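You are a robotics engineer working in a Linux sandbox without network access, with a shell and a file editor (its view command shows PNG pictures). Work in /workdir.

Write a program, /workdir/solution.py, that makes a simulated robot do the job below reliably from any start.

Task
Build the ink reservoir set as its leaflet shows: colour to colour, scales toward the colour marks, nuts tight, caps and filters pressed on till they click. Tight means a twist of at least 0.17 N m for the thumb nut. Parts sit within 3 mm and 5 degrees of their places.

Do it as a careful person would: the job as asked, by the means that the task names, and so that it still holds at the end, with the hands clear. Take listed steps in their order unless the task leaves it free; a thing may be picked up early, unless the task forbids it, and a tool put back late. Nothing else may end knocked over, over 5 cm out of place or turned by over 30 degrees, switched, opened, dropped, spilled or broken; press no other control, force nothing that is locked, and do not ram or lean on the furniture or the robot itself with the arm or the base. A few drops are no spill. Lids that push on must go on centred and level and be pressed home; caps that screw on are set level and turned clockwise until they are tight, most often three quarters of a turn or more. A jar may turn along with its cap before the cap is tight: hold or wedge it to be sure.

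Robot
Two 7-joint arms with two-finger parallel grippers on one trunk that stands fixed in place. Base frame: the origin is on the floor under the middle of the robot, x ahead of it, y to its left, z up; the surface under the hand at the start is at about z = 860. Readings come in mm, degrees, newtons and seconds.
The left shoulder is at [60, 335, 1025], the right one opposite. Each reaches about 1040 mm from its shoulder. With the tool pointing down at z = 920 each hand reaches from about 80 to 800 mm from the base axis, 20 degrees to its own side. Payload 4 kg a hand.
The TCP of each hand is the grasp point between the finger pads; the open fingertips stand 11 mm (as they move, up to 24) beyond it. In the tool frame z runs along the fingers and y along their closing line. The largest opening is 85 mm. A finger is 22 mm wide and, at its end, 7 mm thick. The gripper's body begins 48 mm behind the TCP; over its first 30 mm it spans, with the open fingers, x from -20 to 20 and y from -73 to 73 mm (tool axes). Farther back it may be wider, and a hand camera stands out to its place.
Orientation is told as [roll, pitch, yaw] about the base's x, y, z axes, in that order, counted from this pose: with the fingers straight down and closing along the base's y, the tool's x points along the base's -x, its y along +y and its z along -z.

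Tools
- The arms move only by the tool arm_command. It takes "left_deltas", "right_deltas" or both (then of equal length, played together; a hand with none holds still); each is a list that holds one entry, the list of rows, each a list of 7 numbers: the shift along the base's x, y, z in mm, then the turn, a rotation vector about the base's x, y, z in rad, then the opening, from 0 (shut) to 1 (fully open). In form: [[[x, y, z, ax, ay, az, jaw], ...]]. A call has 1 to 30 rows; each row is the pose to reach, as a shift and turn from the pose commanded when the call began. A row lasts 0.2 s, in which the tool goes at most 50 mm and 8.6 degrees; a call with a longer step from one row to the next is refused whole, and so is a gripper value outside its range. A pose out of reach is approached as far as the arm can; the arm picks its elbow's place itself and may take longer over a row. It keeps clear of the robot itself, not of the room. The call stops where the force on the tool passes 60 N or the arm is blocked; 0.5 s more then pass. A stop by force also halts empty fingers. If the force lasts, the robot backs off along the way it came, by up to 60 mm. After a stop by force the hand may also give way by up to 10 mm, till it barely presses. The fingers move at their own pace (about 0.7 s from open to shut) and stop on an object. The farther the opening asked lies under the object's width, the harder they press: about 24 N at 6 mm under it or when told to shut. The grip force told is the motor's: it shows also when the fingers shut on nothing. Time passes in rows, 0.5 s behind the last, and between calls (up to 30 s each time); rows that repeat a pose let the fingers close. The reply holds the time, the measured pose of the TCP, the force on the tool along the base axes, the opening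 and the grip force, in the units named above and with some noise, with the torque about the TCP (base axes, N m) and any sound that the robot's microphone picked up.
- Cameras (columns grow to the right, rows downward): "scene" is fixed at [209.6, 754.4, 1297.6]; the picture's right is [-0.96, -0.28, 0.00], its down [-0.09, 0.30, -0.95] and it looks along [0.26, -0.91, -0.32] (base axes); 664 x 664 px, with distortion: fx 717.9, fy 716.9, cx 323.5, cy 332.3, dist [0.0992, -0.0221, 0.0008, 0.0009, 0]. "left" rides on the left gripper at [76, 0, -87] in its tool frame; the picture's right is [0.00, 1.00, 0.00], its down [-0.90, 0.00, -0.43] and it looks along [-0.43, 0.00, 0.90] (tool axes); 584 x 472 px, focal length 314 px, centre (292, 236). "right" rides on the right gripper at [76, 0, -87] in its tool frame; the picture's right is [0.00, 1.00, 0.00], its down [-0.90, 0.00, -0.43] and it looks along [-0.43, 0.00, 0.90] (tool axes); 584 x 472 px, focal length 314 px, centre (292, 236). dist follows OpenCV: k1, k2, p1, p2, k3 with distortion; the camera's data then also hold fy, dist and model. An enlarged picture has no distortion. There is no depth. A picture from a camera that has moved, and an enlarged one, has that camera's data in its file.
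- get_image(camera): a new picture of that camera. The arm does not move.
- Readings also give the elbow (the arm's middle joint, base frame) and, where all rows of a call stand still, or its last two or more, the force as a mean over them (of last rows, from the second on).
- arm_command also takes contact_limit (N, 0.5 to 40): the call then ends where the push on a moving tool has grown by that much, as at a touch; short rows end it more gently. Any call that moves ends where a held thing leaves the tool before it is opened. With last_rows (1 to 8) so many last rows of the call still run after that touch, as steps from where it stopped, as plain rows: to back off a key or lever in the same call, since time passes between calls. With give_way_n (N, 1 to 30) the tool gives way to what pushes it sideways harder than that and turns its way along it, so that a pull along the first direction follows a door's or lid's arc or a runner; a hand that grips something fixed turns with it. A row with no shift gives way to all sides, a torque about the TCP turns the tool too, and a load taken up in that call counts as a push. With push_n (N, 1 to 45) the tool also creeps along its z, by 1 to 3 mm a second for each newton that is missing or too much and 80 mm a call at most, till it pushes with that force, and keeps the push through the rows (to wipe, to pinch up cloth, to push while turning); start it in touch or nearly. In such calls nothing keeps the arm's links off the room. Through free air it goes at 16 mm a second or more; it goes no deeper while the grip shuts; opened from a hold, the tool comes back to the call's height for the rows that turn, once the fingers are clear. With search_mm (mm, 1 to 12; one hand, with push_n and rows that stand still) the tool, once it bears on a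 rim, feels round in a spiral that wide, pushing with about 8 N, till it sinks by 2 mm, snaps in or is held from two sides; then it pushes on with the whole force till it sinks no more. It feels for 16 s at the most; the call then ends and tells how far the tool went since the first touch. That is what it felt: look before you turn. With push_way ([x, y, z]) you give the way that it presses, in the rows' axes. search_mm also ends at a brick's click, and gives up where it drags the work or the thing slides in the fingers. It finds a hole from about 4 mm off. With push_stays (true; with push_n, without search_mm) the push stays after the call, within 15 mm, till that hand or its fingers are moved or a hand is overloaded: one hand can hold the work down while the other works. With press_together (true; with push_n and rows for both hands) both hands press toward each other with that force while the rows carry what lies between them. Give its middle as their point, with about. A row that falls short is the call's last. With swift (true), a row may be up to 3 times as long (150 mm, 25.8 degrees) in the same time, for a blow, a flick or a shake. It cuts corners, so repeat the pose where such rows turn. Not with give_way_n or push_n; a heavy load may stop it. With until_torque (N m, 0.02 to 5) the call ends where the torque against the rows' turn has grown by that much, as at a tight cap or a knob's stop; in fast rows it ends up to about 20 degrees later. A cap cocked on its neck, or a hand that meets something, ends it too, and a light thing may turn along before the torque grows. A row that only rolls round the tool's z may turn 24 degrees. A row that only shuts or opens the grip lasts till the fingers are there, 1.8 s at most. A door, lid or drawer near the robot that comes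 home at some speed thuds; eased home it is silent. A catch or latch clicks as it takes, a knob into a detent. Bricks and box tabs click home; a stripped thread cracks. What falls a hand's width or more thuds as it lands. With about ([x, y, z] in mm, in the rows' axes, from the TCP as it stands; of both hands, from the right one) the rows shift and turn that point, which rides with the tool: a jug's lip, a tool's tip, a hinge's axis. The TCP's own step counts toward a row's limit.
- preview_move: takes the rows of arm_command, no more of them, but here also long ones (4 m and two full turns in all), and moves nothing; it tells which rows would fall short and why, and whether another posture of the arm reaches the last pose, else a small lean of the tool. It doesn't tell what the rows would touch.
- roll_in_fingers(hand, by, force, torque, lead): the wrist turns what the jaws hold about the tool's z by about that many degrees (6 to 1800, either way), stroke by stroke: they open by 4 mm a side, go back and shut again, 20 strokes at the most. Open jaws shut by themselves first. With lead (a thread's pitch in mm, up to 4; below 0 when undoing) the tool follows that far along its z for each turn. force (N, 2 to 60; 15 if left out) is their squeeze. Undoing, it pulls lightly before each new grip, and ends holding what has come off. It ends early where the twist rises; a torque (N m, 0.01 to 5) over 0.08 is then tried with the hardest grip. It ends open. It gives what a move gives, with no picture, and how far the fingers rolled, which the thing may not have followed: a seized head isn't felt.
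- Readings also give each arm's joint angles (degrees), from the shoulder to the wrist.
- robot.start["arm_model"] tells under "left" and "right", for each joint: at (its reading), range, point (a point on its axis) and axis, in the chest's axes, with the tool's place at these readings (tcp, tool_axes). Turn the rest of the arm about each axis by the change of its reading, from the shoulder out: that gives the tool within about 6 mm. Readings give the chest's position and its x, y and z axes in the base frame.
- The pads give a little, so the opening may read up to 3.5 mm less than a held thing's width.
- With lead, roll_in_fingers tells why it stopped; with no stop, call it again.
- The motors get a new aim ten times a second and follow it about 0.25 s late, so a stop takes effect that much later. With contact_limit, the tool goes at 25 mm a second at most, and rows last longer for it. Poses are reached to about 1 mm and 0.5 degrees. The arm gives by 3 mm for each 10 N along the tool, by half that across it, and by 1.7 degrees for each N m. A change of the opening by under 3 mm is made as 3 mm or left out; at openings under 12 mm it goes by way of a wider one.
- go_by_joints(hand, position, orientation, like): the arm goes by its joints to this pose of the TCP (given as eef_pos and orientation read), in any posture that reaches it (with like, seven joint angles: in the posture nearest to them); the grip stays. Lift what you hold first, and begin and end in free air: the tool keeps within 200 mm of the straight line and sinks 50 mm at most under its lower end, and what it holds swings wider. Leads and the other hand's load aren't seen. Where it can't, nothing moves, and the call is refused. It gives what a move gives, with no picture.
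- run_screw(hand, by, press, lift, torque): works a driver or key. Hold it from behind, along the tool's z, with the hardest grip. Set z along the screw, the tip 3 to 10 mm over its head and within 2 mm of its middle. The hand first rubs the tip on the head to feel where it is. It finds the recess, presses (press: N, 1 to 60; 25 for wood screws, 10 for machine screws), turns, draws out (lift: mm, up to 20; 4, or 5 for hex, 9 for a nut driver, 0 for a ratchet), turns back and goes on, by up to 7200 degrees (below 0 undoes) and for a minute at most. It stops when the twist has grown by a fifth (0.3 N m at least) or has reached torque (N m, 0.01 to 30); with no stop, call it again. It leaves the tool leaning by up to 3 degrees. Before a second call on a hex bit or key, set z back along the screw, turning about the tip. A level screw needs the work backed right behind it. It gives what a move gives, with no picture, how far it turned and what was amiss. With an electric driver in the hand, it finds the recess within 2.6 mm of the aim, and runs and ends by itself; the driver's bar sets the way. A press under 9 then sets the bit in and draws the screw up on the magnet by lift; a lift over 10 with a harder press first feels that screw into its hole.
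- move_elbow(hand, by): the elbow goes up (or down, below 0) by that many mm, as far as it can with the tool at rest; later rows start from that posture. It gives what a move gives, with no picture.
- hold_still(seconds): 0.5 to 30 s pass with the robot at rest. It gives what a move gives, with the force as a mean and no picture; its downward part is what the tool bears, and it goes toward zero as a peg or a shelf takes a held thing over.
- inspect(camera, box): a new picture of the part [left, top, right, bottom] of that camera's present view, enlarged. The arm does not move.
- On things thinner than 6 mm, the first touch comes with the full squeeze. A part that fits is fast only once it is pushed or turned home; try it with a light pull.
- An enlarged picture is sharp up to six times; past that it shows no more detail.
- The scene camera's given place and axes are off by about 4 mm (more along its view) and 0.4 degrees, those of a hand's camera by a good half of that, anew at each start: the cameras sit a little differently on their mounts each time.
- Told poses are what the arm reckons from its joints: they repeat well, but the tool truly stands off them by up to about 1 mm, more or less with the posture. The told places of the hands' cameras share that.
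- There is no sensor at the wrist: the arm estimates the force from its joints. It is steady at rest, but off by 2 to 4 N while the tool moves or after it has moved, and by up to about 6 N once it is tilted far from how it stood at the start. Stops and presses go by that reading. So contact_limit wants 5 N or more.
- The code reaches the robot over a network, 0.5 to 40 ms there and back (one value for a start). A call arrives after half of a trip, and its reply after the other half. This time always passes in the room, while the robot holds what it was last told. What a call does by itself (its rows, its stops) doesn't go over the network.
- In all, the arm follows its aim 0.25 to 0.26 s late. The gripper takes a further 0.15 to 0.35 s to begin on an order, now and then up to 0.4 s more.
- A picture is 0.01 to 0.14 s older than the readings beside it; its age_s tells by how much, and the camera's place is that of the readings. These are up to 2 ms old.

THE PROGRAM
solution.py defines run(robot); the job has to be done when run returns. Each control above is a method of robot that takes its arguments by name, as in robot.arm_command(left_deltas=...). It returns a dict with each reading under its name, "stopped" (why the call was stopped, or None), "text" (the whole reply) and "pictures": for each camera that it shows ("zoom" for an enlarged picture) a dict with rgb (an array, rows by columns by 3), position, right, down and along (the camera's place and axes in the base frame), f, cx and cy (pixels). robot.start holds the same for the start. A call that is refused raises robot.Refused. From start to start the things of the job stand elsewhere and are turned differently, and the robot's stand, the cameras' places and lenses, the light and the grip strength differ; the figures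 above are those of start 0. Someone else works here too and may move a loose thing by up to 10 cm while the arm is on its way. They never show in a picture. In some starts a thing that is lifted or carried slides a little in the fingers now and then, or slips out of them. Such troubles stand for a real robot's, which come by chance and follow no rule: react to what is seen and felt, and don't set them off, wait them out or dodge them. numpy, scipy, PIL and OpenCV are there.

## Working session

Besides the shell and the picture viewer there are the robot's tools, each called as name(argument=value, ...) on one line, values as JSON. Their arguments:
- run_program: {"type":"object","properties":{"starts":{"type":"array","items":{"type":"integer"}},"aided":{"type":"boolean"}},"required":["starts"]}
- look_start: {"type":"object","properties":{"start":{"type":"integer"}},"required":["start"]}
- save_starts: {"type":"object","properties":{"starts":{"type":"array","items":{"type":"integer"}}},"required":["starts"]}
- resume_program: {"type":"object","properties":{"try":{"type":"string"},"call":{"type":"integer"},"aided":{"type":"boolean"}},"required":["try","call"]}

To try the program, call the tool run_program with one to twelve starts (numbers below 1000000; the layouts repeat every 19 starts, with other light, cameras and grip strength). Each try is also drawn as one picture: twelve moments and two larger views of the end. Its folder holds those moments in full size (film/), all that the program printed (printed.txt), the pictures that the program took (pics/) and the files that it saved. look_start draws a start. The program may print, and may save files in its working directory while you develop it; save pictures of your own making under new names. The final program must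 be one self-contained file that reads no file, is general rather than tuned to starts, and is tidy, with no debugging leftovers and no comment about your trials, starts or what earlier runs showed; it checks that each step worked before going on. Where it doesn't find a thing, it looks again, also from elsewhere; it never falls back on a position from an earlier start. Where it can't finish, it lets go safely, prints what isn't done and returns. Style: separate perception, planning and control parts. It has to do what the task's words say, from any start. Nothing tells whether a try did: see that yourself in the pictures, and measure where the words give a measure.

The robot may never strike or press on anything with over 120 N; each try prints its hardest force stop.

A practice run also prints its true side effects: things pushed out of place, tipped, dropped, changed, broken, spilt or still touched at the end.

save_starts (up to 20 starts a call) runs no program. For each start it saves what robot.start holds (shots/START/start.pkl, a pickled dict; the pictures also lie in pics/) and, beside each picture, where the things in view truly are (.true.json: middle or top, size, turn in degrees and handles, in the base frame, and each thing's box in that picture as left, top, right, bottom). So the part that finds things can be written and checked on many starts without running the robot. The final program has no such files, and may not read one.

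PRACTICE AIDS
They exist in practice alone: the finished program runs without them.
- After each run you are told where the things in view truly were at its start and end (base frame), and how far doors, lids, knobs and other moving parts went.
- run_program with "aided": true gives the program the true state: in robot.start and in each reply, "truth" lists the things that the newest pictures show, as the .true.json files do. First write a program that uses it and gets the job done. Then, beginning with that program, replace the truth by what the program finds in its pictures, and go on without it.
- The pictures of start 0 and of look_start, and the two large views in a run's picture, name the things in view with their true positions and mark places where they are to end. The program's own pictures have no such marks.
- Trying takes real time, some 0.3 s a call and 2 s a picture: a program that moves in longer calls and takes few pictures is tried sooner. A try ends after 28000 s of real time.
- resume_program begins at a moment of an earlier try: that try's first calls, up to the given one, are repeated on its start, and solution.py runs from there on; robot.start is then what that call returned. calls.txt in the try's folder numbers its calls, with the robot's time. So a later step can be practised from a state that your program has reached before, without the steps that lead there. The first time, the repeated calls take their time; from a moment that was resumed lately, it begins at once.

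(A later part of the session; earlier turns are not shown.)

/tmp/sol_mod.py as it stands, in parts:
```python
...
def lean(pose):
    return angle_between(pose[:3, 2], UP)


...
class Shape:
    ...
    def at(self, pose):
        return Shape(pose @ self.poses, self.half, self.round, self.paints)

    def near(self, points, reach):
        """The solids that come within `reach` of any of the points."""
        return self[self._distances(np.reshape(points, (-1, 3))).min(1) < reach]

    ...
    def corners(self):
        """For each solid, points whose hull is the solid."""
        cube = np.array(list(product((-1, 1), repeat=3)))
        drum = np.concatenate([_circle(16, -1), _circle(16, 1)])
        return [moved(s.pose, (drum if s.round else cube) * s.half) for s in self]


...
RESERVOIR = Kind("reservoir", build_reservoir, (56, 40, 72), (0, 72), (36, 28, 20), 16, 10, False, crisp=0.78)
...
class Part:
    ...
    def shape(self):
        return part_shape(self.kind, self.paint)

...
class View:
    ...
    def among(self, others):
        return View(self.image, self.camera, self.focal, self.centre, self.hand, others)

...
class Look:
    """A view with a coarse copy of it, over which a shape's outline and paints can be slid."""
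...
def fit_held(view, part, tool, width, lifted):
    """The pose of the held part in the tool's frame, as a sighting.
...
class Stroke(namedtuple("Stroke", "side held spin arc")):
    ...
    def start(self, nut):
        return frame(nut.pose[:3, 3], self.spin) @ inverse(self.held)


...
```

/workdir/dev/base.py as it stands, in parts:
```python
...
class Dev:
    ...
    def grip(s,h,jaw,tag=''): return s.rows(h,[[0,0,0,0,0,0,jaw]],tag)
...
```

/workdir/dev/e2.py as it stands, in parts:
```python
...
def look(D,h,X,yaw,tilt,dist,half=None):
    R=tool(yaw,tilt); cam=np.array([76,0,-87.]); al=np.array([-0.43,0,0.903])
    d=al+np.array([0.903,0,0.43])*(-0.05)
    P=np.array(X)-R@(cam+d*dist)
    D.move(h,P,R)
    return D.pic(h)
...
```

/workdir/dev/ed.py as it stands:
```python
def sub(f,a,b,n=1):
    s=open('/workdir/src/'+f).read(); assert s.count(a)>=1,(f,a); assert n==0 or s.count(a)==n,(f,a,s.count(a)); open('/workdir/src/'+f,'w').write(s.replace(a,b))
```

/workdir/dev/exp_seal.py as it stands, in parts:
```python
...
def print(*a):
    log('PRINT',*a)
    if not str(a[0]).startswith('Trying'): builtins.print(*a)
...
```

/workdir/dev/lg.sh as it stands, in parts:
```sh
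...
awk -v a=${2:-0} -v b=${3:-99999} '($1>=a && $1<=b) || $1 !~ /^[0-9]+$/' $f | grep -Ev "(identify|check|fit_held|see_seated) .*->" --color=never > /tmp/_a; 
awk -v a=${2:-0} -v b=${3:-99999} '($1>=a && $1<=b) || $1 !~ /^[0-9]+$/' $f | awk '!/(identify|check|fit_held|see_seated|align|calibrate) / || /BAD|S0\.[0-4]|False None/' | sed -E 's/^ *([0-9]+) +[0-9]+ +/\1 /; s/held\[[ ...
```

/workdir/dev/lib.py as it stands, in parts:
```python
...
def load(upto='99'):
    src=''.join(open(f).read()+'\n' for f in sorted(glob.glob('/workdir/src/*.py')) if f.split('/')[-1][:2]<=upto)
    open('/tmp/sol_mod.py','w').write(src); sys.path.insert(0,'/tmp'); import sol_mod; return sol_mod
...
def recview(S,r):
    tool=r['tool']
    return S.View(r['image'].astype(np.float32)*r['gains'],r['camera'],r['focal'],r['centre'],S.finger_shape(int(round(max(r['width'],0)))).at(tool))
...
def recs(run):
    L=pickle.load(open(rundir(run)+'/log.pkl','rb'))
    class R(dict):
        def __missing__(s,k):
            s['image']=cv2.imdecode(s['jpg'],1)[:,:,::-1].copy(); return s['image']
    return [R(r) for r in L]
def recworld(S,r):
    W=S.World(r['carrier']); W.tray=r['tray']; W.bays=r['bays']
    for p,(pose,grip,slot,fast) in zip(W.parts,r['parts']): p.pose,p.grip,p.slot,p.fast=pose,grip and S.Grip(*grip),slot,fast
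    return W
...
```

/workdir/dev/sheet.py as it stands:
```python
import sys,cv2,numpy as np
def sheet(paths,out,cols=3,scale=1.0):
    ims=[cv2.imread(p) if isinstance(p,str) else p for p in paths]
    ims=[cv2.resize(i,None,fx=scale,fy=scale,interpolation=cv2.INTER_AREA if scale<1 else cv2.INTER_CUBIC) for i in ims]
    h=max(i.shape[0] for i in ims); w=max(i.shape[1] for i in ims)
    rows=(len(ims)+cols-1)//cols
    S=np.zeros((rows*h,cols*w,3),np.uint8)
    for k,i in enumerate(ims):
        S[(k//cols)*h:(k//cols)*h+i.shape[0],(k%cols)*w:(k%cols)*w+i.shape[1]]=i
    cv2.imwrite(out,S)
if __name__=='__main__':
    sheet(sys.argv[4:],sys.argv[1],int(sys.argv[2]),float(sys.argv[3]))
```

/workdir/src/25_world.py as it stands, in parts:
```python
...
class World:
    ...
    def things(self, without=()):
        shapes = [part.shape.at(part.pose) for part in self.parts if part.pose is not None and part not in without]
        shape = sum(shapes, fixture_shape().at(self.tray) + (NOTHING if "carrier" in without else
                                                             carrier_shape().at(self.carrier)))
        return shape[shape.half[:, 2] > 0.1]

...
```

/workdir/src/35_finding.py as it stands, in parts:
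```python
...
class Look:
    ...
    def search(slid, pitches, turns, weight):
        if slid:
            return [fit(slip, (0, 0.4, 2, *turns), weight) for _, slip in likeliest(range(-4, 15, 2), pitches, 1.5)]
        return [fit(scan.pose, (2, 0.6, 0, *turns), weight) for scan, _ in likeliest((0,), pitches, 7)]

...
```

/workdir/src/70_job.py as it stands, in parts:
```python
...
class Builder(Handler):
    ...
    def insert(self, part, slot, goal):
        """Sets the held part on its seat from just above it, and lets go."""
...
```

```bash
cd /workdir; grep -n "^def \|^class " src/30_vision.py src/35_finding.py; sed -n '/^def fit_held/,/^def [a-z_]*(/p' src/35_finding.py; cat dev/v.py dev/t_held.py | head -70
```

```text
src/30_vision.py:5:class View:
src/30_vision.py:77:def match_edges(view, shape, reach, spacing):
src/30_vision.py:102:def edge_spacing(shape):
src/30_vision.py:106:def fit_shape(views, shape, pose, freedom, axes=None, pivot=None, reaches=(2, 1.4, 1, 0.7, 0.5, 0.5)):
src/30_vision.py:142:def calibrate_mount(fits):
src/35_finding.py:9:def paint_maps(image):
src/35_finding.py:30:def best_of(*sightings):
src/35_finding.py:34:class Look:
src/35_finding.py:115:def blob_peaks(mask, least):
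src/35_finding.py:127:def find_carrier(view):
src/35_finding.py:143:def refit_carrier(view, pose):
src/35_finding.py:150:def grey_gains(fits):
src/35_finding.py:163:def read_marks(view, carrier):
src/35_finding.py:175:def look_at(view, part, point, world):
src/35_finding.py:181:def resting_turns(kind, usual):
src/35_finding.py:194:def laid(part, turn, view, pixel, level):
src/35_finding.py:201:def lies_square(part, pose):
src/35_finding.py:206:def refine(looks, part, pose, square, world):
src/35_finding.py:222:def locate(looks, part, pixel, reach, world, usual):
src/35_finding.py:237:def hollow_on_top(looks, pose):
src/35_finding.py:250:def settled(looks, part, sighting, world):
src/35_finding.py:262:def track(looks, part, world):
src/35_finding.py:272:def see_seated(look, part):
src/35_finding.py:278:def is_exposed(view, part, world):
src/35_finding.py:284:def in_plain_sight(view, points, world):
src/35_finding.py:290:def looks_absent(look, part, world):
src/35_finding.py:299:def over_first_hit(view, pixel, solids, floor):
src/35_finding.py:306:def unexplained(look, world, paints, large, margin):
src/35_finding.py:325:def pad_contact(part, held, width):
src/35_finding.py:333:def fit_held(view, part, tool, width, lifted):
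def fit_held(view, part, tool, width, lifted):
    """The pose of the held part in the tool's frame, as a sighting.

    One picture hardly tells depth. So the part may have slid either downward or sideways but
    not both: by preference downward once it is lifted, and sideways before.
    """
    shape, start, closing = part.shape, tool @ part.grip.held, tool[:3, 1]
    if part.kind is SEAL:
        shape = Shape(shape.poses, shape.half * [1, min(width / SEAL.size[1], 1), 1], shape.round, shape.paints)
    down = unit(closing * closing[2] - UP)
    pivot = pad_contact(part, part.grip.held, width)
    look = Look(view, start[:3, 3], 0.5 if part.kind.round else 1.0)

    def fit(pose, freedom, weight):
        found = look.fit(shape, pose, freedom, part.kind.crisp, pivot=pivot,
                         axes=np.transpose([np.cross(closing, down), closing, down]))
        held = inverse(tool) @ found.pose
        return Sighting(found.score, weight * found.rank, held) if pad_contact(part, held, width) is not None else UNSEEN

    def likeliest(slides, pitches, reach):
        centre = start[:3, 3] if pivot is None else moved(start, pivot)
        slips = [frame(centre + down * slide) @ nudge(np.r_[0, 0, 0, pitch * closing]) @ frame(-centre) @ start
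                 for slide, pitch in product(slides, pitches)]
        return sorted(((look.scan(shape, slip, reach), slip) for slip in slips), key=lambda pair: -pair[0].rank)[:3]

    def search(slid, pitches, turns, weight):
        if slid:
            return [fit(slip, (0, 0.4, 2, *turns), weight) for _, slip in likeliest(range(-4, 15, 2), pitches, 1.5)]
        return [fit(scan.pose, (2, 0.6, 0, *turns), weight) for scan, _ in likeliest((0,), pitches, 7)]

    shifts = (0, 0.4, 2) if lifted else (2, 0.6, 0)
    slight, loose = (0.3, 0 if part.kind.round else 3, 0), (8 if part.kind is SEAL else 0.3, 8, 0)
    best = fit(start, (*shifts, *slight), 1)
    if best.score < 0.75:
        best = best_of(best, fit(start, (*shifts, *loose), 0.85), *search(lifted, (0,), slight, 0.95))
    if best.score < 0.55:
        pitches = (0, -10, 10, -20, 20, -32, 32)
        best = best_of(best, *search(True, pitches, loose, 0.8), *search(False, pitches, loose, 0.8))
    return best
# v.py run cols scale [o] idx...   (o: overlay the world model)
import sys; sys.path.insert(0,'/workdir/dev')
from lib import *
L=recs(sys.argv[1]); a=sys.argv[4:]; over='o' in a; ims=[]
if over: S=load('40')
for i in [int(x) for x in a if x!='o']:
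    r=L[i]; im=r['image'][:,:,::-1].copy()
    if over:
        W=recworld(S,r); v=recview(S,r); sh=W.things()
        for p in W.parts:
            if p.grip: sh=sh+p.shape.at(r['tool']@p.grip.held)
        draw(S,v,sh,im=im,spacing=2.)
    cv2.putText(im,str(i),(5,40),0,1.3,(0,255,255),3); ims.append(im)
sheet(ims,'/tmp/a.png',int(sys.argv[2]),float(sys.argv[3]))
import sys,time; sys.path.insert(0,'/workdir/dev')
from lib import *
S=load('40'); f=lambda a:np.round(a,1).tolist(); rows=[]
for run in sys.argv[1:]:
  L=recs(run); held=None
  for i,r in enumerate(L):
    W=recworld(S,r); p=[p for p in W.parts if p.grip]
    if not p: held=None; continue
    if not r['args'] or 'align' in r['stack']: continue
    p=p[0]; t0=time.time()
    if held is not None: p.grip=p.grip._replace(held=held)
    s=S.fit_held(recview(S,r).among(W.things().near(r['args'][0],200)),p,r['tool'],r['width'],held is not None); held=s.pose if s.score>S.LIKELY else p.grip.held
    pose=r['tool']@held; c=np.concatenate(p.shape.at(pose).corners()); m=(c.min(0)+c.max(0))/2
    ts=[t for t in r['truth'] or [] if t['name']==str(p)]
    if not ts: continue
    t=min(ts,key=lambda t:np.linalg.norm(m-t['centre'])); e=(m-t['centre'])@r['tool'][:3,:3]; dl=abs(S.lean(pose)-t['tilt'])
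    rows.append((p.kind.name,s.score,*e,dl))
    if s.score<.5 or np.abs(e).max()>2.4 or dl>5: print(run,i,p,'%.2f'%s.score,f(held[:3,3]),f(e),round(S.lean(pose),1),t['tilt'])
for k in sorted({r[0] for r in rows}):
    a=np.array([r[1:] for r in rows if r[0]==k]); print(k,len(a),np.percentile(a[:,0],[0,50]).round(2),'mean',a[:,1:].mean(0).round(1),'sd',a[:,1:].std(0).round(1))
```

```bash
cd /workdir; python3 dev/v.py 33.28 3 0.7 o 122 123 124; cat dev/lib.py
```

```text
import glob,pickle,sys,numpy as np,cv2
sys.path.insert(0,'/workdir/dev')
from sheet import sheet
def load(upto='99'):
    src=''.join(open(f).read()+'\n' for f in sorted(glob.glob('/workdir/src/*.py')) if f.split('/')[-1][:2]<=upto)
    open('/tmp/sol_mod.py','w').write(src); sys.path.insert(0,'/tmp'); import sol_mod; return sol_mod
def mkview(S,p,mount=np.eye(4),hand=None):
    cam=np.eye(4); cam[:3,:3]=S.Rotation.from_matrix(np.stack([p['right'],p['down'],p['along']],1)).as_matrix(); cam[:3,3]=p['position']
    return S.View(cv2.GaussianBlur(p['rgb'].astype(np.float32),(0,0),0.7),cam@mount,p['f'],(p['cx']-.5,p['cy']-.5),hand or S.NOTHING)
def draw(S,view,shape,others=None,im=None,col=(0,255,0),spacing=1.):
    if im is None: im=np.clip(view.image[:,:,::-1],0,255).astype(np.uint8).copy()
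    _,px,_=view.among(others or S.NOTHING).outline(shape,spacing)
    for u in px: cv2.circle(im,tuple(np.round(u*16).astype(int)),12,col,-1,cv2.LINE_AA,4)
    return im
def recview(S,r):
    tool=r['tool']
    return S.View(r['image'].astype(np.float32)*r['gains'],r['camera'],r['focal'],r['centre'],S.finger_shape(int(round(max(r['width'],0)))).at(tool))
def show(L,idx,cols=4,scale=.5,out='/tmp/a.png'):
    ims=[]
    for i in idx:
        im=L[i]['image'][:,:,::-1].copy(); cv2.putText(im,str(i),(5,40),0,1.3,(0,255,0),3); ims.append(im)
    sheet(ims,out,cols,scale)
def rundir(run):
    a=str(run).split('.')+['0']; return '/workdir/runs/%03d_start%s'%(int(a[0]),a[1])
def recs(run):
    L=pickle.load(open(rundir(run)+'/log.pkl','rb'))
    class R(dict):
        def __missing__(s,k):
            s['image']=cv2.imdecode(s['jpg'],1)[:,:,::-1].copy(); return s['image']
    return [R(r) for r in L]
def recworld(S,r):
    W=S.World(r['carrier']); W.tray=r['tray']; W.bays=r['bays']
    for p,(pose,grip,slot,fast) in zip(W.parts,r['parts']): p.pose,p.grip,p.slot,p.fast=pose,grip and S.Grip(*grip),slot,fast
    return W
def mkbuilder(S,W):
    class A: pass
    B=S.Builder.__new__(S.Builder); B.world=W; B.arms={}; B.attempts=S.Counter(); B.last_seen={}
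    for s in S.SIDES:
        a=A(); a.side=s; a.pose=S.tool_pose((360,470*S.SIDES[s],1100),100*S.SIDES[s]); B.arms[s]=a; B.arm=a
    return B
```

View /tmp/a.png

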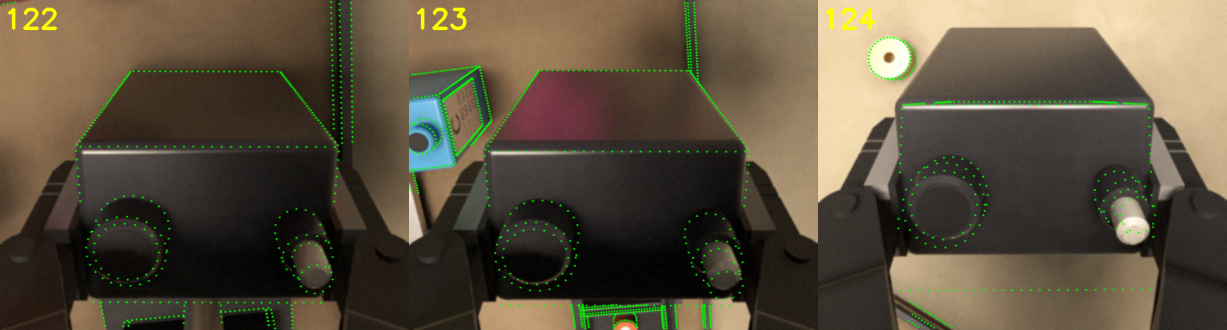

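```bash
cd /workdir; sed -n 1,114p src/35_finding.py; sed -n 77,141p src/30_vision.py
```

```text
# ======================================================================================
# Perception: finding the carrier and the parts
# ======================================================================================

SURE, LIKELY = 0.55, 0.36
PAINT_GROUPS = (("orange",), ("yellow", "brass"), ("blue",), ("pink",), ("white",), ("black",))


def paint_maps(image):
    """For each paint, how well each pixel's colour suits it (0 to 1)."""
    hue, saturation, value = cv2.split(cv2.cvtColor(image / 255, cv2.COLOR_RGB2HSV))
    usual = np.median(value[::4, ::4])

    def tinted(centre, width, least):
        return (ramp(np.abs(wrapped(hue - centre)), width + 8, width) * ramp(saturation, least - 0.16, least)
                * ramp(value, 0.06, 0.14))

    grey = ramp(saturation, 0.26, 0.14)
    white = grey * ramp(value / min(usual, 0.7), 0.8, 1.1)
    return {"orange": tinted(12, 9, 0.54), "pink": tinted(335, 15, 0.36), "blue": tinted(205, 16, 0.36),
            "yellow": tinted(53, 11, 0.52), "brass": np.maximum(tinted(42, 8, 0.6), 0.44 * ramp(value, 0.9, 0.98)),
            "black": np.maximum(grey * ramp(value, 0.65, 0.45), ramp(value, 0.22, 0.12)),
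            "white": white, "pale": 0.45 * white + 0.55 * ramp(saturation, 0.34, 0.2)}


Sighting = namedtuple("Sighting", "score rank pose")
UNSEEN = Sighting(0.0, 0.0, None)


def best_of(*sightings):
    return max(sightings, key=lambda sighting: sighting.rank, default=UNSEEN)


class Look:
    """A view with a coarse copy of it, over which a shape's outline and paints can be slid."""

    DIRECTIONS = 8

    def __init__(self, view, point, grain):
        self.view, self.coarse, self.grain = view, view.reduced(point, grain), grain
        image = self.coarse.image
        light = 4 * image.mean(-1, keepdims=True) + 160
        dx, dy = cv2.Sobel(image, -1, 1, 0) / light, cv2.Sobel(image, -1, 0, 1) / light
        angles = np.arange(self.DIRECTIONS) * np.pi / self.DIRECTIONS
        slopes = np.array([np.linalg.norm(dx * np.cos(a) + dy * np.sin(a), axis=-1) for a in angles])
        slopes = np.maximum(slopes - 0.7 * np.roll(slopes, self.DIRECTIONS // 2, 0), 0)
        self.paints = paint_maps(image)
        self.layers = np.array([*(slopes ** 2 / (slopes ** 2 + 0.12 ** 2)), *self.paints.values()], np.float32)
        self.padded, self.covered = {}, None

    def _slide(self, layers, pixels, span):
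        if span not in self.padded:
            padded = np.pad(self.layers, ((0, 0), (span, span), (span, span)))
            self.padded[span] = sliding_window_view(padded, (2 * span + 1,) * 2, (1, 2))
        columns, rows = np.round(pixels).astype(int).T
        return self.padded[span][layers, rows, columns].mean(0)

    def agreement(self, shape, span=0):
        """How well the picture's colours suit the shape's paints, for each shift; None if it is hidden."""
        view = self.coarse
        points, normals, paints = shape.skin(max(shape.half.max() / 9, 2.0))
        facing = (normals * unit(view.eye - points)).sum(1) > 0.25
        points, paints = (points + 0.03 * normals)[facing], paints[facing]
        seen = ~shape.hides(points, view.eye) & view.shows(points)
        total, weight = 0.0, 0.0
        for index, paint in enumerate(self.paints):
            chosen = seen & (paints == paint)
            if chosen.any():
                share = np.sqrt(chosen.sum())
                total += share * self._slide(self.DIRECTIONS + index, view.project(points[chosen]), span)
                weight += share
        return total / weight if seen.sum() > 0.15 * len(seen) and weight else None

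    def scan(self, shape, pose, reach):
        """The best score within `reach` millimetres of the pose, and the pose moved there."""
        view, placed = self.coarse, shape.at(pose)
        anchor = placed.poses[0, :3, 3]
        span = int(reach / self.grain)
        points, pixels, normals = view.outline(placed, max(shape.half.max() / 14, 1.5))
        paint = self.agreement(placed, span)
        if len(points) < 15 or paint is None:
            return UNSEEN._replace(pose=pose)
        directions = np.round(np.arctan2(normals[:, 1], normals[:, 0]) / np.pi * self.DIRECTIONS).astype(int)
        scores = self._slide(directions % self.DIRECTIONS, pixels, span) * (0.3 + 0.7 * paint)
        row, column = np.unravel_index(np.argmax(scores), scores.shape)
        found = view.on_level(view.project(anchor) + [column - span, row - span], anchor[2])
        return Sighting(scores[row, column], scores[row, column], shifted(pose, found - anchor))

    def overflow(self, shape):
        """How much of the shape's main paint shows just outside it, where nothing known could account for it."""
        view = self.coarse
        if self.covered is None:
            self.covered = view.silhouette(view.hand + view.others, 1.5)
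        ring = view.silhouette(shape, 4.5) & ~view.silhouette(shape, 1.8)
        inside, paint = view.silhouette(shape) & ~self.covered, self.paints[shape.paints[0]]
        if shape.paints[0] == "black" and inside.any():
            light = view.image.max(-1) + 8
            paint = paint * ramp(light / np.percentile(light[inside], 30), 1.7, 1.3)
        return paint[ring & ~self.covered].sum() / max(ring.sum(), 1)

    def fit(self, shape, pose, freedom, crisp=1.0, **options):
        """Fits the shape and scores it by edges and colours; the rank also counts how much outline it explains."""
        fit = fit_shape([self.view], shape, pose, freedom, **options)
        placed, count = shape.at(fit.pose), len(fit.matches[0].points)
        paint = self.agreement(placed)
        if paint is None or count < 25:
            return UNSEEN._replace(pose=pose)
        in_sight = count / len(shape.at(fit.pose).outline(self.view.eye, edge_spacing(shape))[0])
        shadows = {"black": 0.25, "pale": 1.0}.get(shape.paints[0], 0.0)
        score = (fit.support / crisp * (0.35 + 0.65 * min(paint.item() / 0.8, 1))
                 * ramp(in_sight, 0.05, 0.35) * ramp(self.overflow(placed) - shadows, 0.5, 0))
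        return Sighting(score, score * count ** 0.4, fit.pose)


def match_edges(view, shape, reach, spacing):
    """Pairs the shape's outline with the strongest picture edges within `reach` millimetres."""
    points, pixels, normals = view.outline(shape, spacing)
    if len(points) == 0:
        return Matches(view, points, pixels, normals, np.zeros(0), np.zeros(0))
    scale = view.scale(points)
    reach = max(reach * np.median(scale), 2.0)
    offsets = np.arange(-np.ceil(reach) - 2, np.ceil(reach) + 2.5)
    line = pixels[:, None] + offsets[:, None] * normals[:, None]
    along = normals[:, None, ::-1] * [1, -1] * max(0.42 * np.median(scale), 0.6)
    profile = sum(view.sample(line + side * along) for side in range(-2, 3)) / 5
    slope = np.linalg.norm(profile[:, 2:] - profile[:, :-2], axis=-1)
    before, here, after = slope[:, :-2], slope[:, 1:-1], slope[:, 2:]
    contrast = here / (profile[:, 2:-2].mean(-1) + 40)
    strength = contrast ** 2 / (contrast ** 2 + 0.08 ** 2) * ((here >= before) & (here > after))
    best = np.argmax(strength * contrast ** 0.25 * np.exp(-(offsets[2:-2] / reach) ** 2), 1)
    at = np.arange(len(best)), best
    offset = offsets[2:-2][best] + np.clip(
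        (after[at] - before[at]) / np.maximum(4 * here[at] - 2 * before[at] - 2 * after[at], 1e-6), -0.5, 0.5)
    return Matches(view, points, pixels + offset[:, None] * normals, normals, strength[at], offset / scale)


Fit = namedtuple("Fit", "pose support matches")


def edge_spacing(shape):
    return max(shape.half.max() / 25, 1.0)


def fit_shape(views, shape, pose, freedom, axes=None, pivot=None, reaches=(2, 1.4, 1, 0.7, 0.5, 0.5)):
    """Moves the shape until its outline lies on the pictures' edges.

    `freedom` is how far it may be off: three shifts, and three turns about its point `pivot`, along
    `axes` (the base's if left out). The support is the share of the outline that found an edge.
    """
    axes = np.eye(3) if axes is None else axes
    pivot = shape.poses[0, :3, 3] if pivot is None else pivot
    freedom = np.asarray(freedom, float)
    spacing = edge_spacing(shape)
    total = np.zeros(6)
    for reach in reaches:
        placed, centre = shape.at(pose), moved(pose, pivot)
        found = [match_edges(view, placed, reach, spacing) for view in views]
        slopes, misses, weights = [], [], []
        for match in found:
            view = match.view
            rays = (match.targets - view.centre) / view.focal
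            across = np.c_[match.normals, -(match.normals * rays).sum(1)] @ view.camera[:3, :3].T
            slopes.append(np.c_[across @ axes, np.radians(np.cross(match.points - centre, across) @ axes)])
            misses.append(match.misses)
            weights.append(match.weights)
        slopes, misses, weights = np.concatenate(slopes) * freedom, np.concatenate(misses), np.concatenate(weights)
        if len(misses) < 8:
            return Fit(pose, 0.0, found)
        step = np.zeros(6)
        for _ in range(4):
            trust = weights / (1 + ((misses - slopes @ step) / (0.4 * reach)) ** 2) / 0.4 ** 2
            step = np.linalg.solve(slopes.T * trust @ slopes + np.eye(6), slopes.T * trust @ misses - total)
        total += step
        step = (step * freedom).reshape(2, 3) @ axes.T
        pose = frame(centre) @ nudge(step.ravel()) @ frame(-centre) @ pose
    tolerance = 0.35 + 0.5 / np.mean([view.scale(centre) for view in views])
    return Fit(pose, float(np.mean(weights * np.exp(-(misses / tolerance) ** 2))), found)
```

```bash
cd /workdir; cat > dev/t_held2.py <<'E'
import sys,time; sys.path.insert(0,'/workdir/dev')
from lib import *
S=load('40'); f=lambda a:np.round(a,1).tolist()
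last=[]
_fs=S.fit_shape
def fs(*a,**k):
    r=_fs(*a,**k); last.append(r); return r
S.fit_shape=fs
_f=S.Look.fit
sc=[]
def ff(*a,**k):
    r=_f(*a,**k); sc.append(r); return r
S.Look.fit=ff
def err(p,pose,r):
    c=np.concatenate(p.shape.at(pose).corners()); m=(c.min(0)+c.max(0))/2
    ts=[t for t in r['truth'] or [] if t['name']==str(p)]
    if not ts: return None
    t=min(ts,key=lambda t:np.linalg.norm(m-t['centre'])); return np.linalg.norm(m-t['centre']),abs(S.lean(pose)-t['tilt'])
for run in sys.argv[2:]:
  L=recs(run); held=None
  for i,r in enumerate(L):
    W=recworld(S,r); p=[p for p in W.parts if p.grip]
    if not p: held=None; continue
    if not r['args'] or 'align' in r['stack']: continue
    p=p[0]
    if sys.argv[1] not in p.kind.name: continue
    last.clear(); sc.clear()
    s=S.fit_held(recview(S,r).among(W.things().near(r['args'][0],200)),p,r['tool'],r['width'],held is not None); held=1
    if s.pose is None: print(run,i,'none'); continue
    e0=err(p,last[0].pose,r); e=err(p,r['tool']@s.pose,r)
    if e0 and (sc[0].score<.6 or e0[0]>4 or e[0]>4 or e[1]>4): print(run,i,p,'first sup %.2f score %.2f'%(last[0].support/p.kind.crisp,sc[0].score),f(e0),'final %.2f'%s.score,f(e))
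E
(python3 dev/t_held2.py reservoir 33.28 33.23 33.22 33.19 32.12 32.15 > /tmp/o1 2>&1 &) ; sleep 3; python3 dev/t_held2.py reservoir 33.26 32.16 32.17 32.13 32.6 > /tmp/o2 2>&1; sleep 20; cat /tmp/o1 /tmp/o2
```

```text
33.26 119 black reservoir first sup 0.64 score 0.55 [2.0, 0.3] final 0.55 [2.0, 0.3]
33.26 146 pink reservoir first sup 0.78 score 0.58 [1.8, 0.1] final 0.58 [1.8, 0.1]
33.26 147 pink reservoir first sup 0.67 score 0.47 [1.2, 1.5] final 0.56 [1.9, 0.2]
32.16 134 blue reservoir first sup 0.61 score 0.57 [1.4, 0.2] final 0.57 [1.4, 0.2]
32.16 136 blue reservoir first sup 0.81 score 0.59 [1.7, 0.4] final 0.59 [1.7, 0.4]
32.17 164 black reservoir first sup 0.65 score 0.59 [1.0, 0.9] final 0.59 [1.0, 0.9]
32.17 172 blue reservoir first sup 0.72 score 0.53 [0.8, 0.4] final 0.53 [0.8, 0.4]
32.17 173 blue reservoir first sup 0.81 score 0.59 [0.6, 0.3] final 0.59 [0.6, 0.3]
32.13 122 black reservoir first sup 0.73 score 0.59 [1.2, 0.4] final 0.59 [1.2, 0.4]
32.13 133 blue reservoir first sup 0.75 score 0.56 [1.0, 0.3] final 0.56 [1.0, 0.3]
32.6 132 black reservoir first sup 0.70 score 0.58 [1.4, 0.2] final 0.58 [1.4, 0.2]
32.6 159 pink reservoir first sup 0.77 score 0.58 [1.9, 0.6] final 0.58 [1.9, 0.6]
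```

```bash
cd /workdir; sleep 45; cat /tmp/o1; pgrep -f t_held2
```

```text
33.28 122 black reservoir first sup 0.69 score 0.54 [2.8, 1.0] final 0.54 [2.8, 1.0]
33.28 123 black reservoir first sup 0.70 score 0.50 [2.6, 1.0] final 0.55 [3.3, 1.0]
33.28 124 black reservoir first sup 0.44 score 0.44 [11.8, 21.4] final 0.65 [4.0, 0.4]
33.28 130 blue reservoir first sup 0.74 score 0.57 [1.7, 0.3] final 0.57 [1.7, 0.3]
33.28 163 black reservoir first sup 0.69 score 0.53 [5.0, 2.2] final 0.53 [5.0, 2.2]
33.28 164 black reservoir first sup 0.66 score 0.51 [4.8, 1.8] final 0.51 [4.8, 1.8]
33.28 165 black reservoir first sup 0.62 score 0.62 [4.4, 1.1] final 0.62 [4.4, 1.1]
33.23 123 pink reservoir first sup 0.76 score 0.57 [2.0, 0.7] final 0.57 [2.0, 0.7]
33.23 124 pink reservoir first sup 0.78 score 0.54 [1.4, 0.4] final 0.54 [1.4, 0.4]
33.23 130 black reservoir first sup 0.67 score 0.54 [2.5, 1.4] final 0.61 [3.0, 1.4]
33.23 131 black reservoir first sup 0.39 score 0.29 [3.3, 2.0] final 0.51 [4.9, 2.3]
33.23 132 black reservoir first sup 0.61 score 0.50 [4.6, 2.8] final 0.83 [17.1, 17.5]
33.23 133 black reservoir first sup 0.79 score 0.79 [17.3, 17.5] final 0.79 [17.3, 17.5]
33.23 134 black reservoir first sup 0.40 score 0.40 [11.8, 15.7] final 0.68 [13.1, 17.7]
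33.23 135 black reservoir first sup 0.09 score 0.09 [17.5, 42.4] final 0.29 [31.7, 2.7]
33.23 136 black reservoir first sup 0.40 score 0.39 [32.8, 0.3] final 0.39 [32.8, 0.3]
33.23 137 black reservoir first sup 0.37 score 0.37 [23.5, 0.1] final 0.37 [23.5, 0.1]
33.23 138 black reservoir first sup 0.37 score 0.37 [23.6, 0.1] final 0.37 [23.6, 0.1]
33.22 126 blue reservoir first sup 0.51 score 0.45 [4.0, 1.4] final 0.81 [2.2, 0.3]
33.22 144 pink reservoir first sup 0.73 score 0.55 [0.8, 0.6] final 0.55 [0.8, 0.6]
33.22 145 pink reservoir first sup 0.80 score 0.56 [1.7, 0.4] final 0.56 [1.7, 0.4]
33.19 116 pink reservoir first sup 0.75 score 0.57 [0.6, 0.9] final 0.57 [0.6, 0.9]
33.19 117 pink reservoir first sup 0.67 score 0.47 [0.3, 0.6] final 0.47 [0.3, 0.6]
32.15 114 black reservoir first sup 0.69 score 0.60 [1.3, 0.8] final 0.60 [1.3, 0.8]
32.15 124 blue reservoir first sup 0.75 score 0.59 [1.9, 0.5] final 0.59 [1.9, 0.5]
```

```bash
cd /workdir; python3 dev/v.py 33.23 4 0.55 o 130 131 132 133 134 135 136 137;  awk '$1>=345 && $1<=395' runs/033_start23/log.txt | sed -E 's/^ *([0-9]+) +[0-9]+ +/\1 /; s/\.0([],^ ])/\1/g; s/, /,/g' | cut -c1-170
```

```text
346 check black reservoir -> True [590.2,139.1,865.5]^0 n3 err[-0.8,-0.9,-0.5] tilt0 #127 (6.7s)
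350 lower 921.4 10 -> 0.4 at[587,137.6,921.8]^10.1 w68 F0.2 T0.02 
353 fit_held black reservoir -> S0.61 [-6.3,0.5,55.6]^9.2 err[-1.2,-1.6,-0.3] tilt0 w56.4 #129 
355 fit_held black reservoir -> S0.60 [-6.4,0.2,57.9]^8.9 err[-2,-0.8,-2] tilt0 w56.4 #130 
357 fit_held black reservoir -> S0.50 [-8.6,0.7,65.9]^9.7 err[-0.7,2,-4.4] tilt3 BAD w56 #131 
359 fit_held black reservoir -> S0.79 [-32.7,0.4,62.1]^30 err[-0,13.6,-10.4] tilt3 BAD w56 #132 (3.2s)
361 fit_held black reservoir -> S0.77 [-32.6,0.6,62.7]^29.9 err[-0,13.9,-10.3] tilt3 BAD w56 #133 
363 fit_held black reservoir -> S0.68 [-32.7,0.9,62.6]^29.9 err[-0.8,7.5,-10.8] tilt18 BAD w56 #134 (3.0s)
365 fit_held black reservoir -> S0.44 [15,1.3,76.4]^13.1 err[-0.9,-22.8,-23.6] tilt44 BAD w56 #135 
367 fit_held black reservoir -> S0.39 [16.4,1.1,75.3]^13.8 err[-1,-22.8,-23.6] tilt44 BAD w56 #136 
369 fit_held black reservoir -> S0.36 [16.7,1.3,75]^14.1 err[-1,-0.8,-23.4] tilt1 BAD w56 #137 
371 fit_held black reservoir -> S0.37 [16.9,1.2,75.5]^14.1 err[-1,-1,-24.2] tilt1 BAD w56 #138 
372 align black reservoir black -> [0,0,0]^0  
376 lower 947.7 10 -> -0.4 at[602.8,21.8,947.3]^14.2 w56 F-1.3 T-0.19 
380 see_seated black reservoir -> S0.82 [602.5,23.2,870.7]^0 err[-0.6,-0.8,-0.4] tilt0 #140 
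380 > advance strap bar [0]
380 plan strap bar -> T3.2 right held[-0,-0,26.8]^0 pick[460,-51,901,-270,0,0] place[607,-51,970,-270,0,0]  
387 check strap bar -> True [460.1,-51,874.1]^0 n3 err[-0.9,-1,0.1] tilt0 #141 
389 check thumb nut -> True [527.2,-71.6,866.1]^0 n2 err[-0.8,-0.6,0.1] tilt0 #143 
391 lower 900.9 10 -> -0.1 at[459.8,-50.6,900.8]^0.1 w26 F0.7 T0.05 
394 fit_held strap bar -> S0.60 [0.2,0.6,26.8]^0.3 err[-0.6,-0.9,0.1] tilt0 w15.9 #144 
```

View /tmp/a.png

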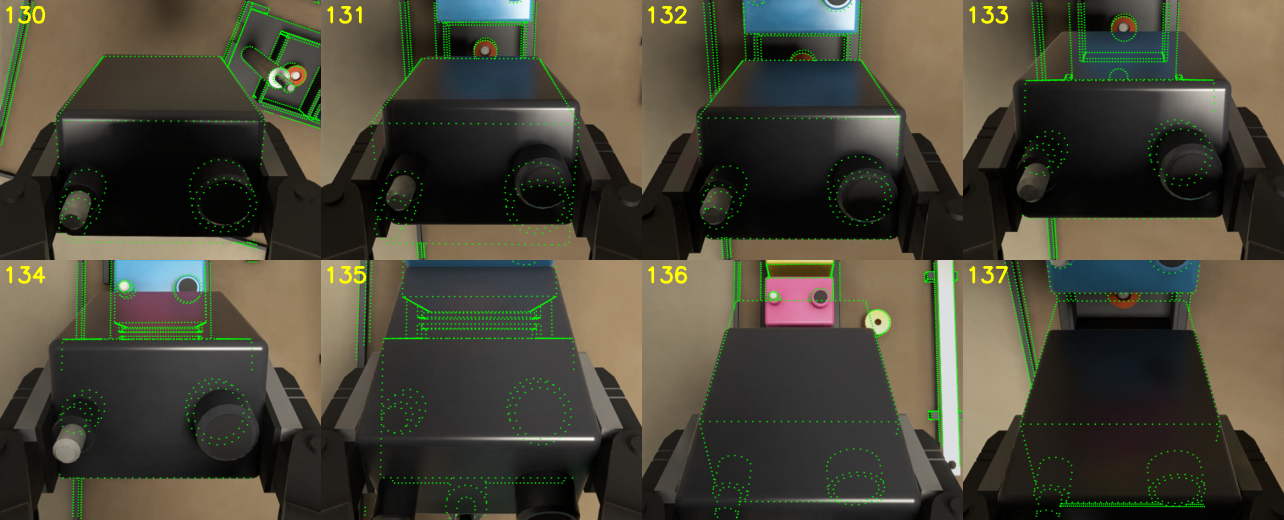

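```bash
cd /workdir; cp -r src /tmp/src_033; cat > /tmp/e.py <<'E'
import sys; sys.path.insert(0,'dev')
from ed import sub
sub('35_finding.py','''    def fit(self, shape, pose, freedom, crisp=1.0, **options):
        """Fits the shape and scores it by edges and colours; the rank also counts how much outline it explains."""''',
'''    def fit(self, shape, pose, freedom, crisp=1.0, by_colour=0.65, **options):
        """Fits the shape and scores it by edges and colours; the rank also counts how much outline it explains."""''')
sub('35_finding.py','(0.35 + 0.65 * min(paint.item() / 0.8, 1))','(1 - by_colour * max(1 - paint.item() / 0.8, 0))')
sub('35_finding.py','''    not both: by preference downward once it is lifted, and sideways before.
    """''','''    not both: by preference downward once it is lifted, and sideways before. A reservoir hangs
    steadily and its sides mirror other things, so its colour counts little and a swing is doubted.
    """''')
sub('35_finding.py','''        found = look.fit(shape, pose, freedom, part.kind.crisp, pivot=pivot,
''','''        found = look.fit(shape, pose, freedom, part.kind.crisp, 0.15 if hangs else 0.65, pivot=pivot,
''')
sub('35_finding.py','''    look = Look(view, start[:3, 3], 0.5 if part.kind.round else 1.0)

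    def fit(pose''','''    look, hangs = Look(view, start[:3, 3], 0.5 if part.kind.round else 1.0), part.kind is RESERVOIR

    def fit(pose''')
sub('35_finding.py','''*search(lifted, (0,), slight, 0.95))
    if best.score < 0.55:
        pitches = (0, -10, 10, -20, 20, -32, 32)
''','''
                       *search(lifted, (0, -4, 4) if hangs else (0,), slight, 0.95))
    if best.score < (0.42 if hangs else 0.55):
        pitches = (0, -10, 10, -20, 20, -32, 32, -45, 45)
''')
sub('35_finding.py','0.85), \n','0.85),\n')
E
python3 /tmp/e.py; sed -n '/^    shifts = (0, 0.4/,$p' src/35_finding.py
cat > dev/t_held3.py <<'E'
import sys,time; sys.path.insert(0,'/workdir/dev')
from lib import *
S=load('40'); f=lambda a:np.round(a,1).tolist(); E=[]
for run in sys.argv[2:]:
  L=recs(run); held=None
  for i,r in enumerate(L):
    W=recworld(S,r); p=[p for p in W.parts if p.grip]
    if not p: held=None; continue
    if not r['args'] or 'align' in r['stack']: continue
    p=p[0]
    if sys.argv[1] not in str(p): continue
    if held is not None: p.grip=p.grip._replace(held=held)
    s=S.fit_held(recview(S,r).among(W.things().near(r['args'][0],200)),p,r['tool'],r['width'],held is not None); held=s.pose if s.score>S.LIKELY else p.grip.held
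    pose=r['tool']@held; c=np.concatenate(p.shape.at(pose).corners()); m=(c.min(0)+c.max(0))/2
    ts=[t for t in r['truth'] or [] if t['name']==str(p)]
    if not ts: continue
    t=min(ts,key=lambda t:np.linalg.norm(m-t['centre'])); e=m-t['centre']; dl=abs(S.lean(pose)-t['tilt']); E.append((*e,dl))
    if s.score<.55 or np.abs(e).max()>3 or dl>3: print(run,i,p,'%.2f'%s.score,f(held[:3,3]),f(e),round(S.lean(pose),1),t['tilt'],flush=True)
print(len(E),np.median(np.abs(E),0).round(2))
E
(python3 dev/t_held3.py reservoir 33.28 33.22 32.12 32.15 33.19 > /tmp/o1 2>&1 &) ; sleep 3; python3 dev/t_held3.py reservoir 33.23 33.26 32.16 32.17 32.13 32.6 > /tmp/o2 2>&1;  cat /tmp/o1 /tmp/o2
```

```text
    shifts = (0, 0.4, 2) if lifted else (2, 0.6, 0)
    slight, loose = (0.3, 0 if part.kind.round else 3, 0), (8 if part.kind is SEAL else 0.3, 8, 0)
    best = fit(start, (*shifts, *slight), 1)
    if best.score < 0.75:
        best = best_of(best, fit(start, (*shifts, *loose), 0.85),
                       *search(lifted, (0, -4, 4) if hangs else (0,), slight, 0.95))
    if best.score < (0.42 if hangs else 0.55):
        pitches = (0, -10, 10, -20, 20, -32, 32, -45, 45)
        best = best_of(best, *search(True, pitches, loose, 0.8), *search(False, pitches, loose, 0.8))
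    return best
33.28 124 black reservoir 0.47 [-2.8, -0.9, 55.5] [-2.5, -1.2, -3.3] 24.1 22
33.28 133 blue reservoir 0.80 [-4.1, 0.4, 58.2] [-1.7, 1.2, -3.2] 0.4 1
33.28 163 black reservoir 0.65 [-4.9, 0.3, 58.7] [-0.6, 1.2, -4.8] 2.2 0
33.28 164 black reservoir 0.63 [-4.9, 0.4, 58.7] [-1.1, 2.2, -4.1] 0.2 2
33.28 165 black reservoir 0.61 [-4.1, 0.4, 58.9] [-1.3, 1.4, -4.0] 0.8 2
33.22 135 yellow reservoir 0.73 [-6.9, -0.9, 56.0] [0.2, 3.3, -2.0] 13.0 13
90 [0.86 0.94 0.57 0.5 ]
33.23 114 yellow reservoir 0.82 [-6.9, 1.5, 56.3] [-1.3, 1.4, -3.5] 12.3 12
33.23 134 black reservoir 0.80 [-8.0, 1.1, 64.2] [-0.8, -3.1, -4.9] 19.2 18
33.23 135 black reservoir 0.33 [-8.0, 1.1, 64.2] [-0.4, -9.5, -12.2] 19.1 44
33.23 136 black reservoir 0.39 [8.9, 1.7, 59.9] [-1.1, -11.1, -11.0] 38.4 44
33.23 137 black reservoir 0.58 [9.2, 1.9, 56.7] [-1.0, -0.6, -4.7] 3.9 1
33.23 138 black reservoir 0.47 [9.9, 1.4, 51.6] [-0.7, -1.5, 0.3] 2.2 1
32.16 124 black reservoir 0.82 [-27.3, -0.8, 55.1] [0.4, 2.6, -0.4] 3.1 0
32.16 159 pink reservoir 0.81 [-6.4, -0.3, 55.8] [1.1, -0.8, -3.0] 13.4 13
32.17 166 black reservoir 0.78 [-6.9, 0.2, 57.9] [0.1, 2.4, -3.2] 1.5 0
120 [0.54 0.89 0.67 0.41]
```

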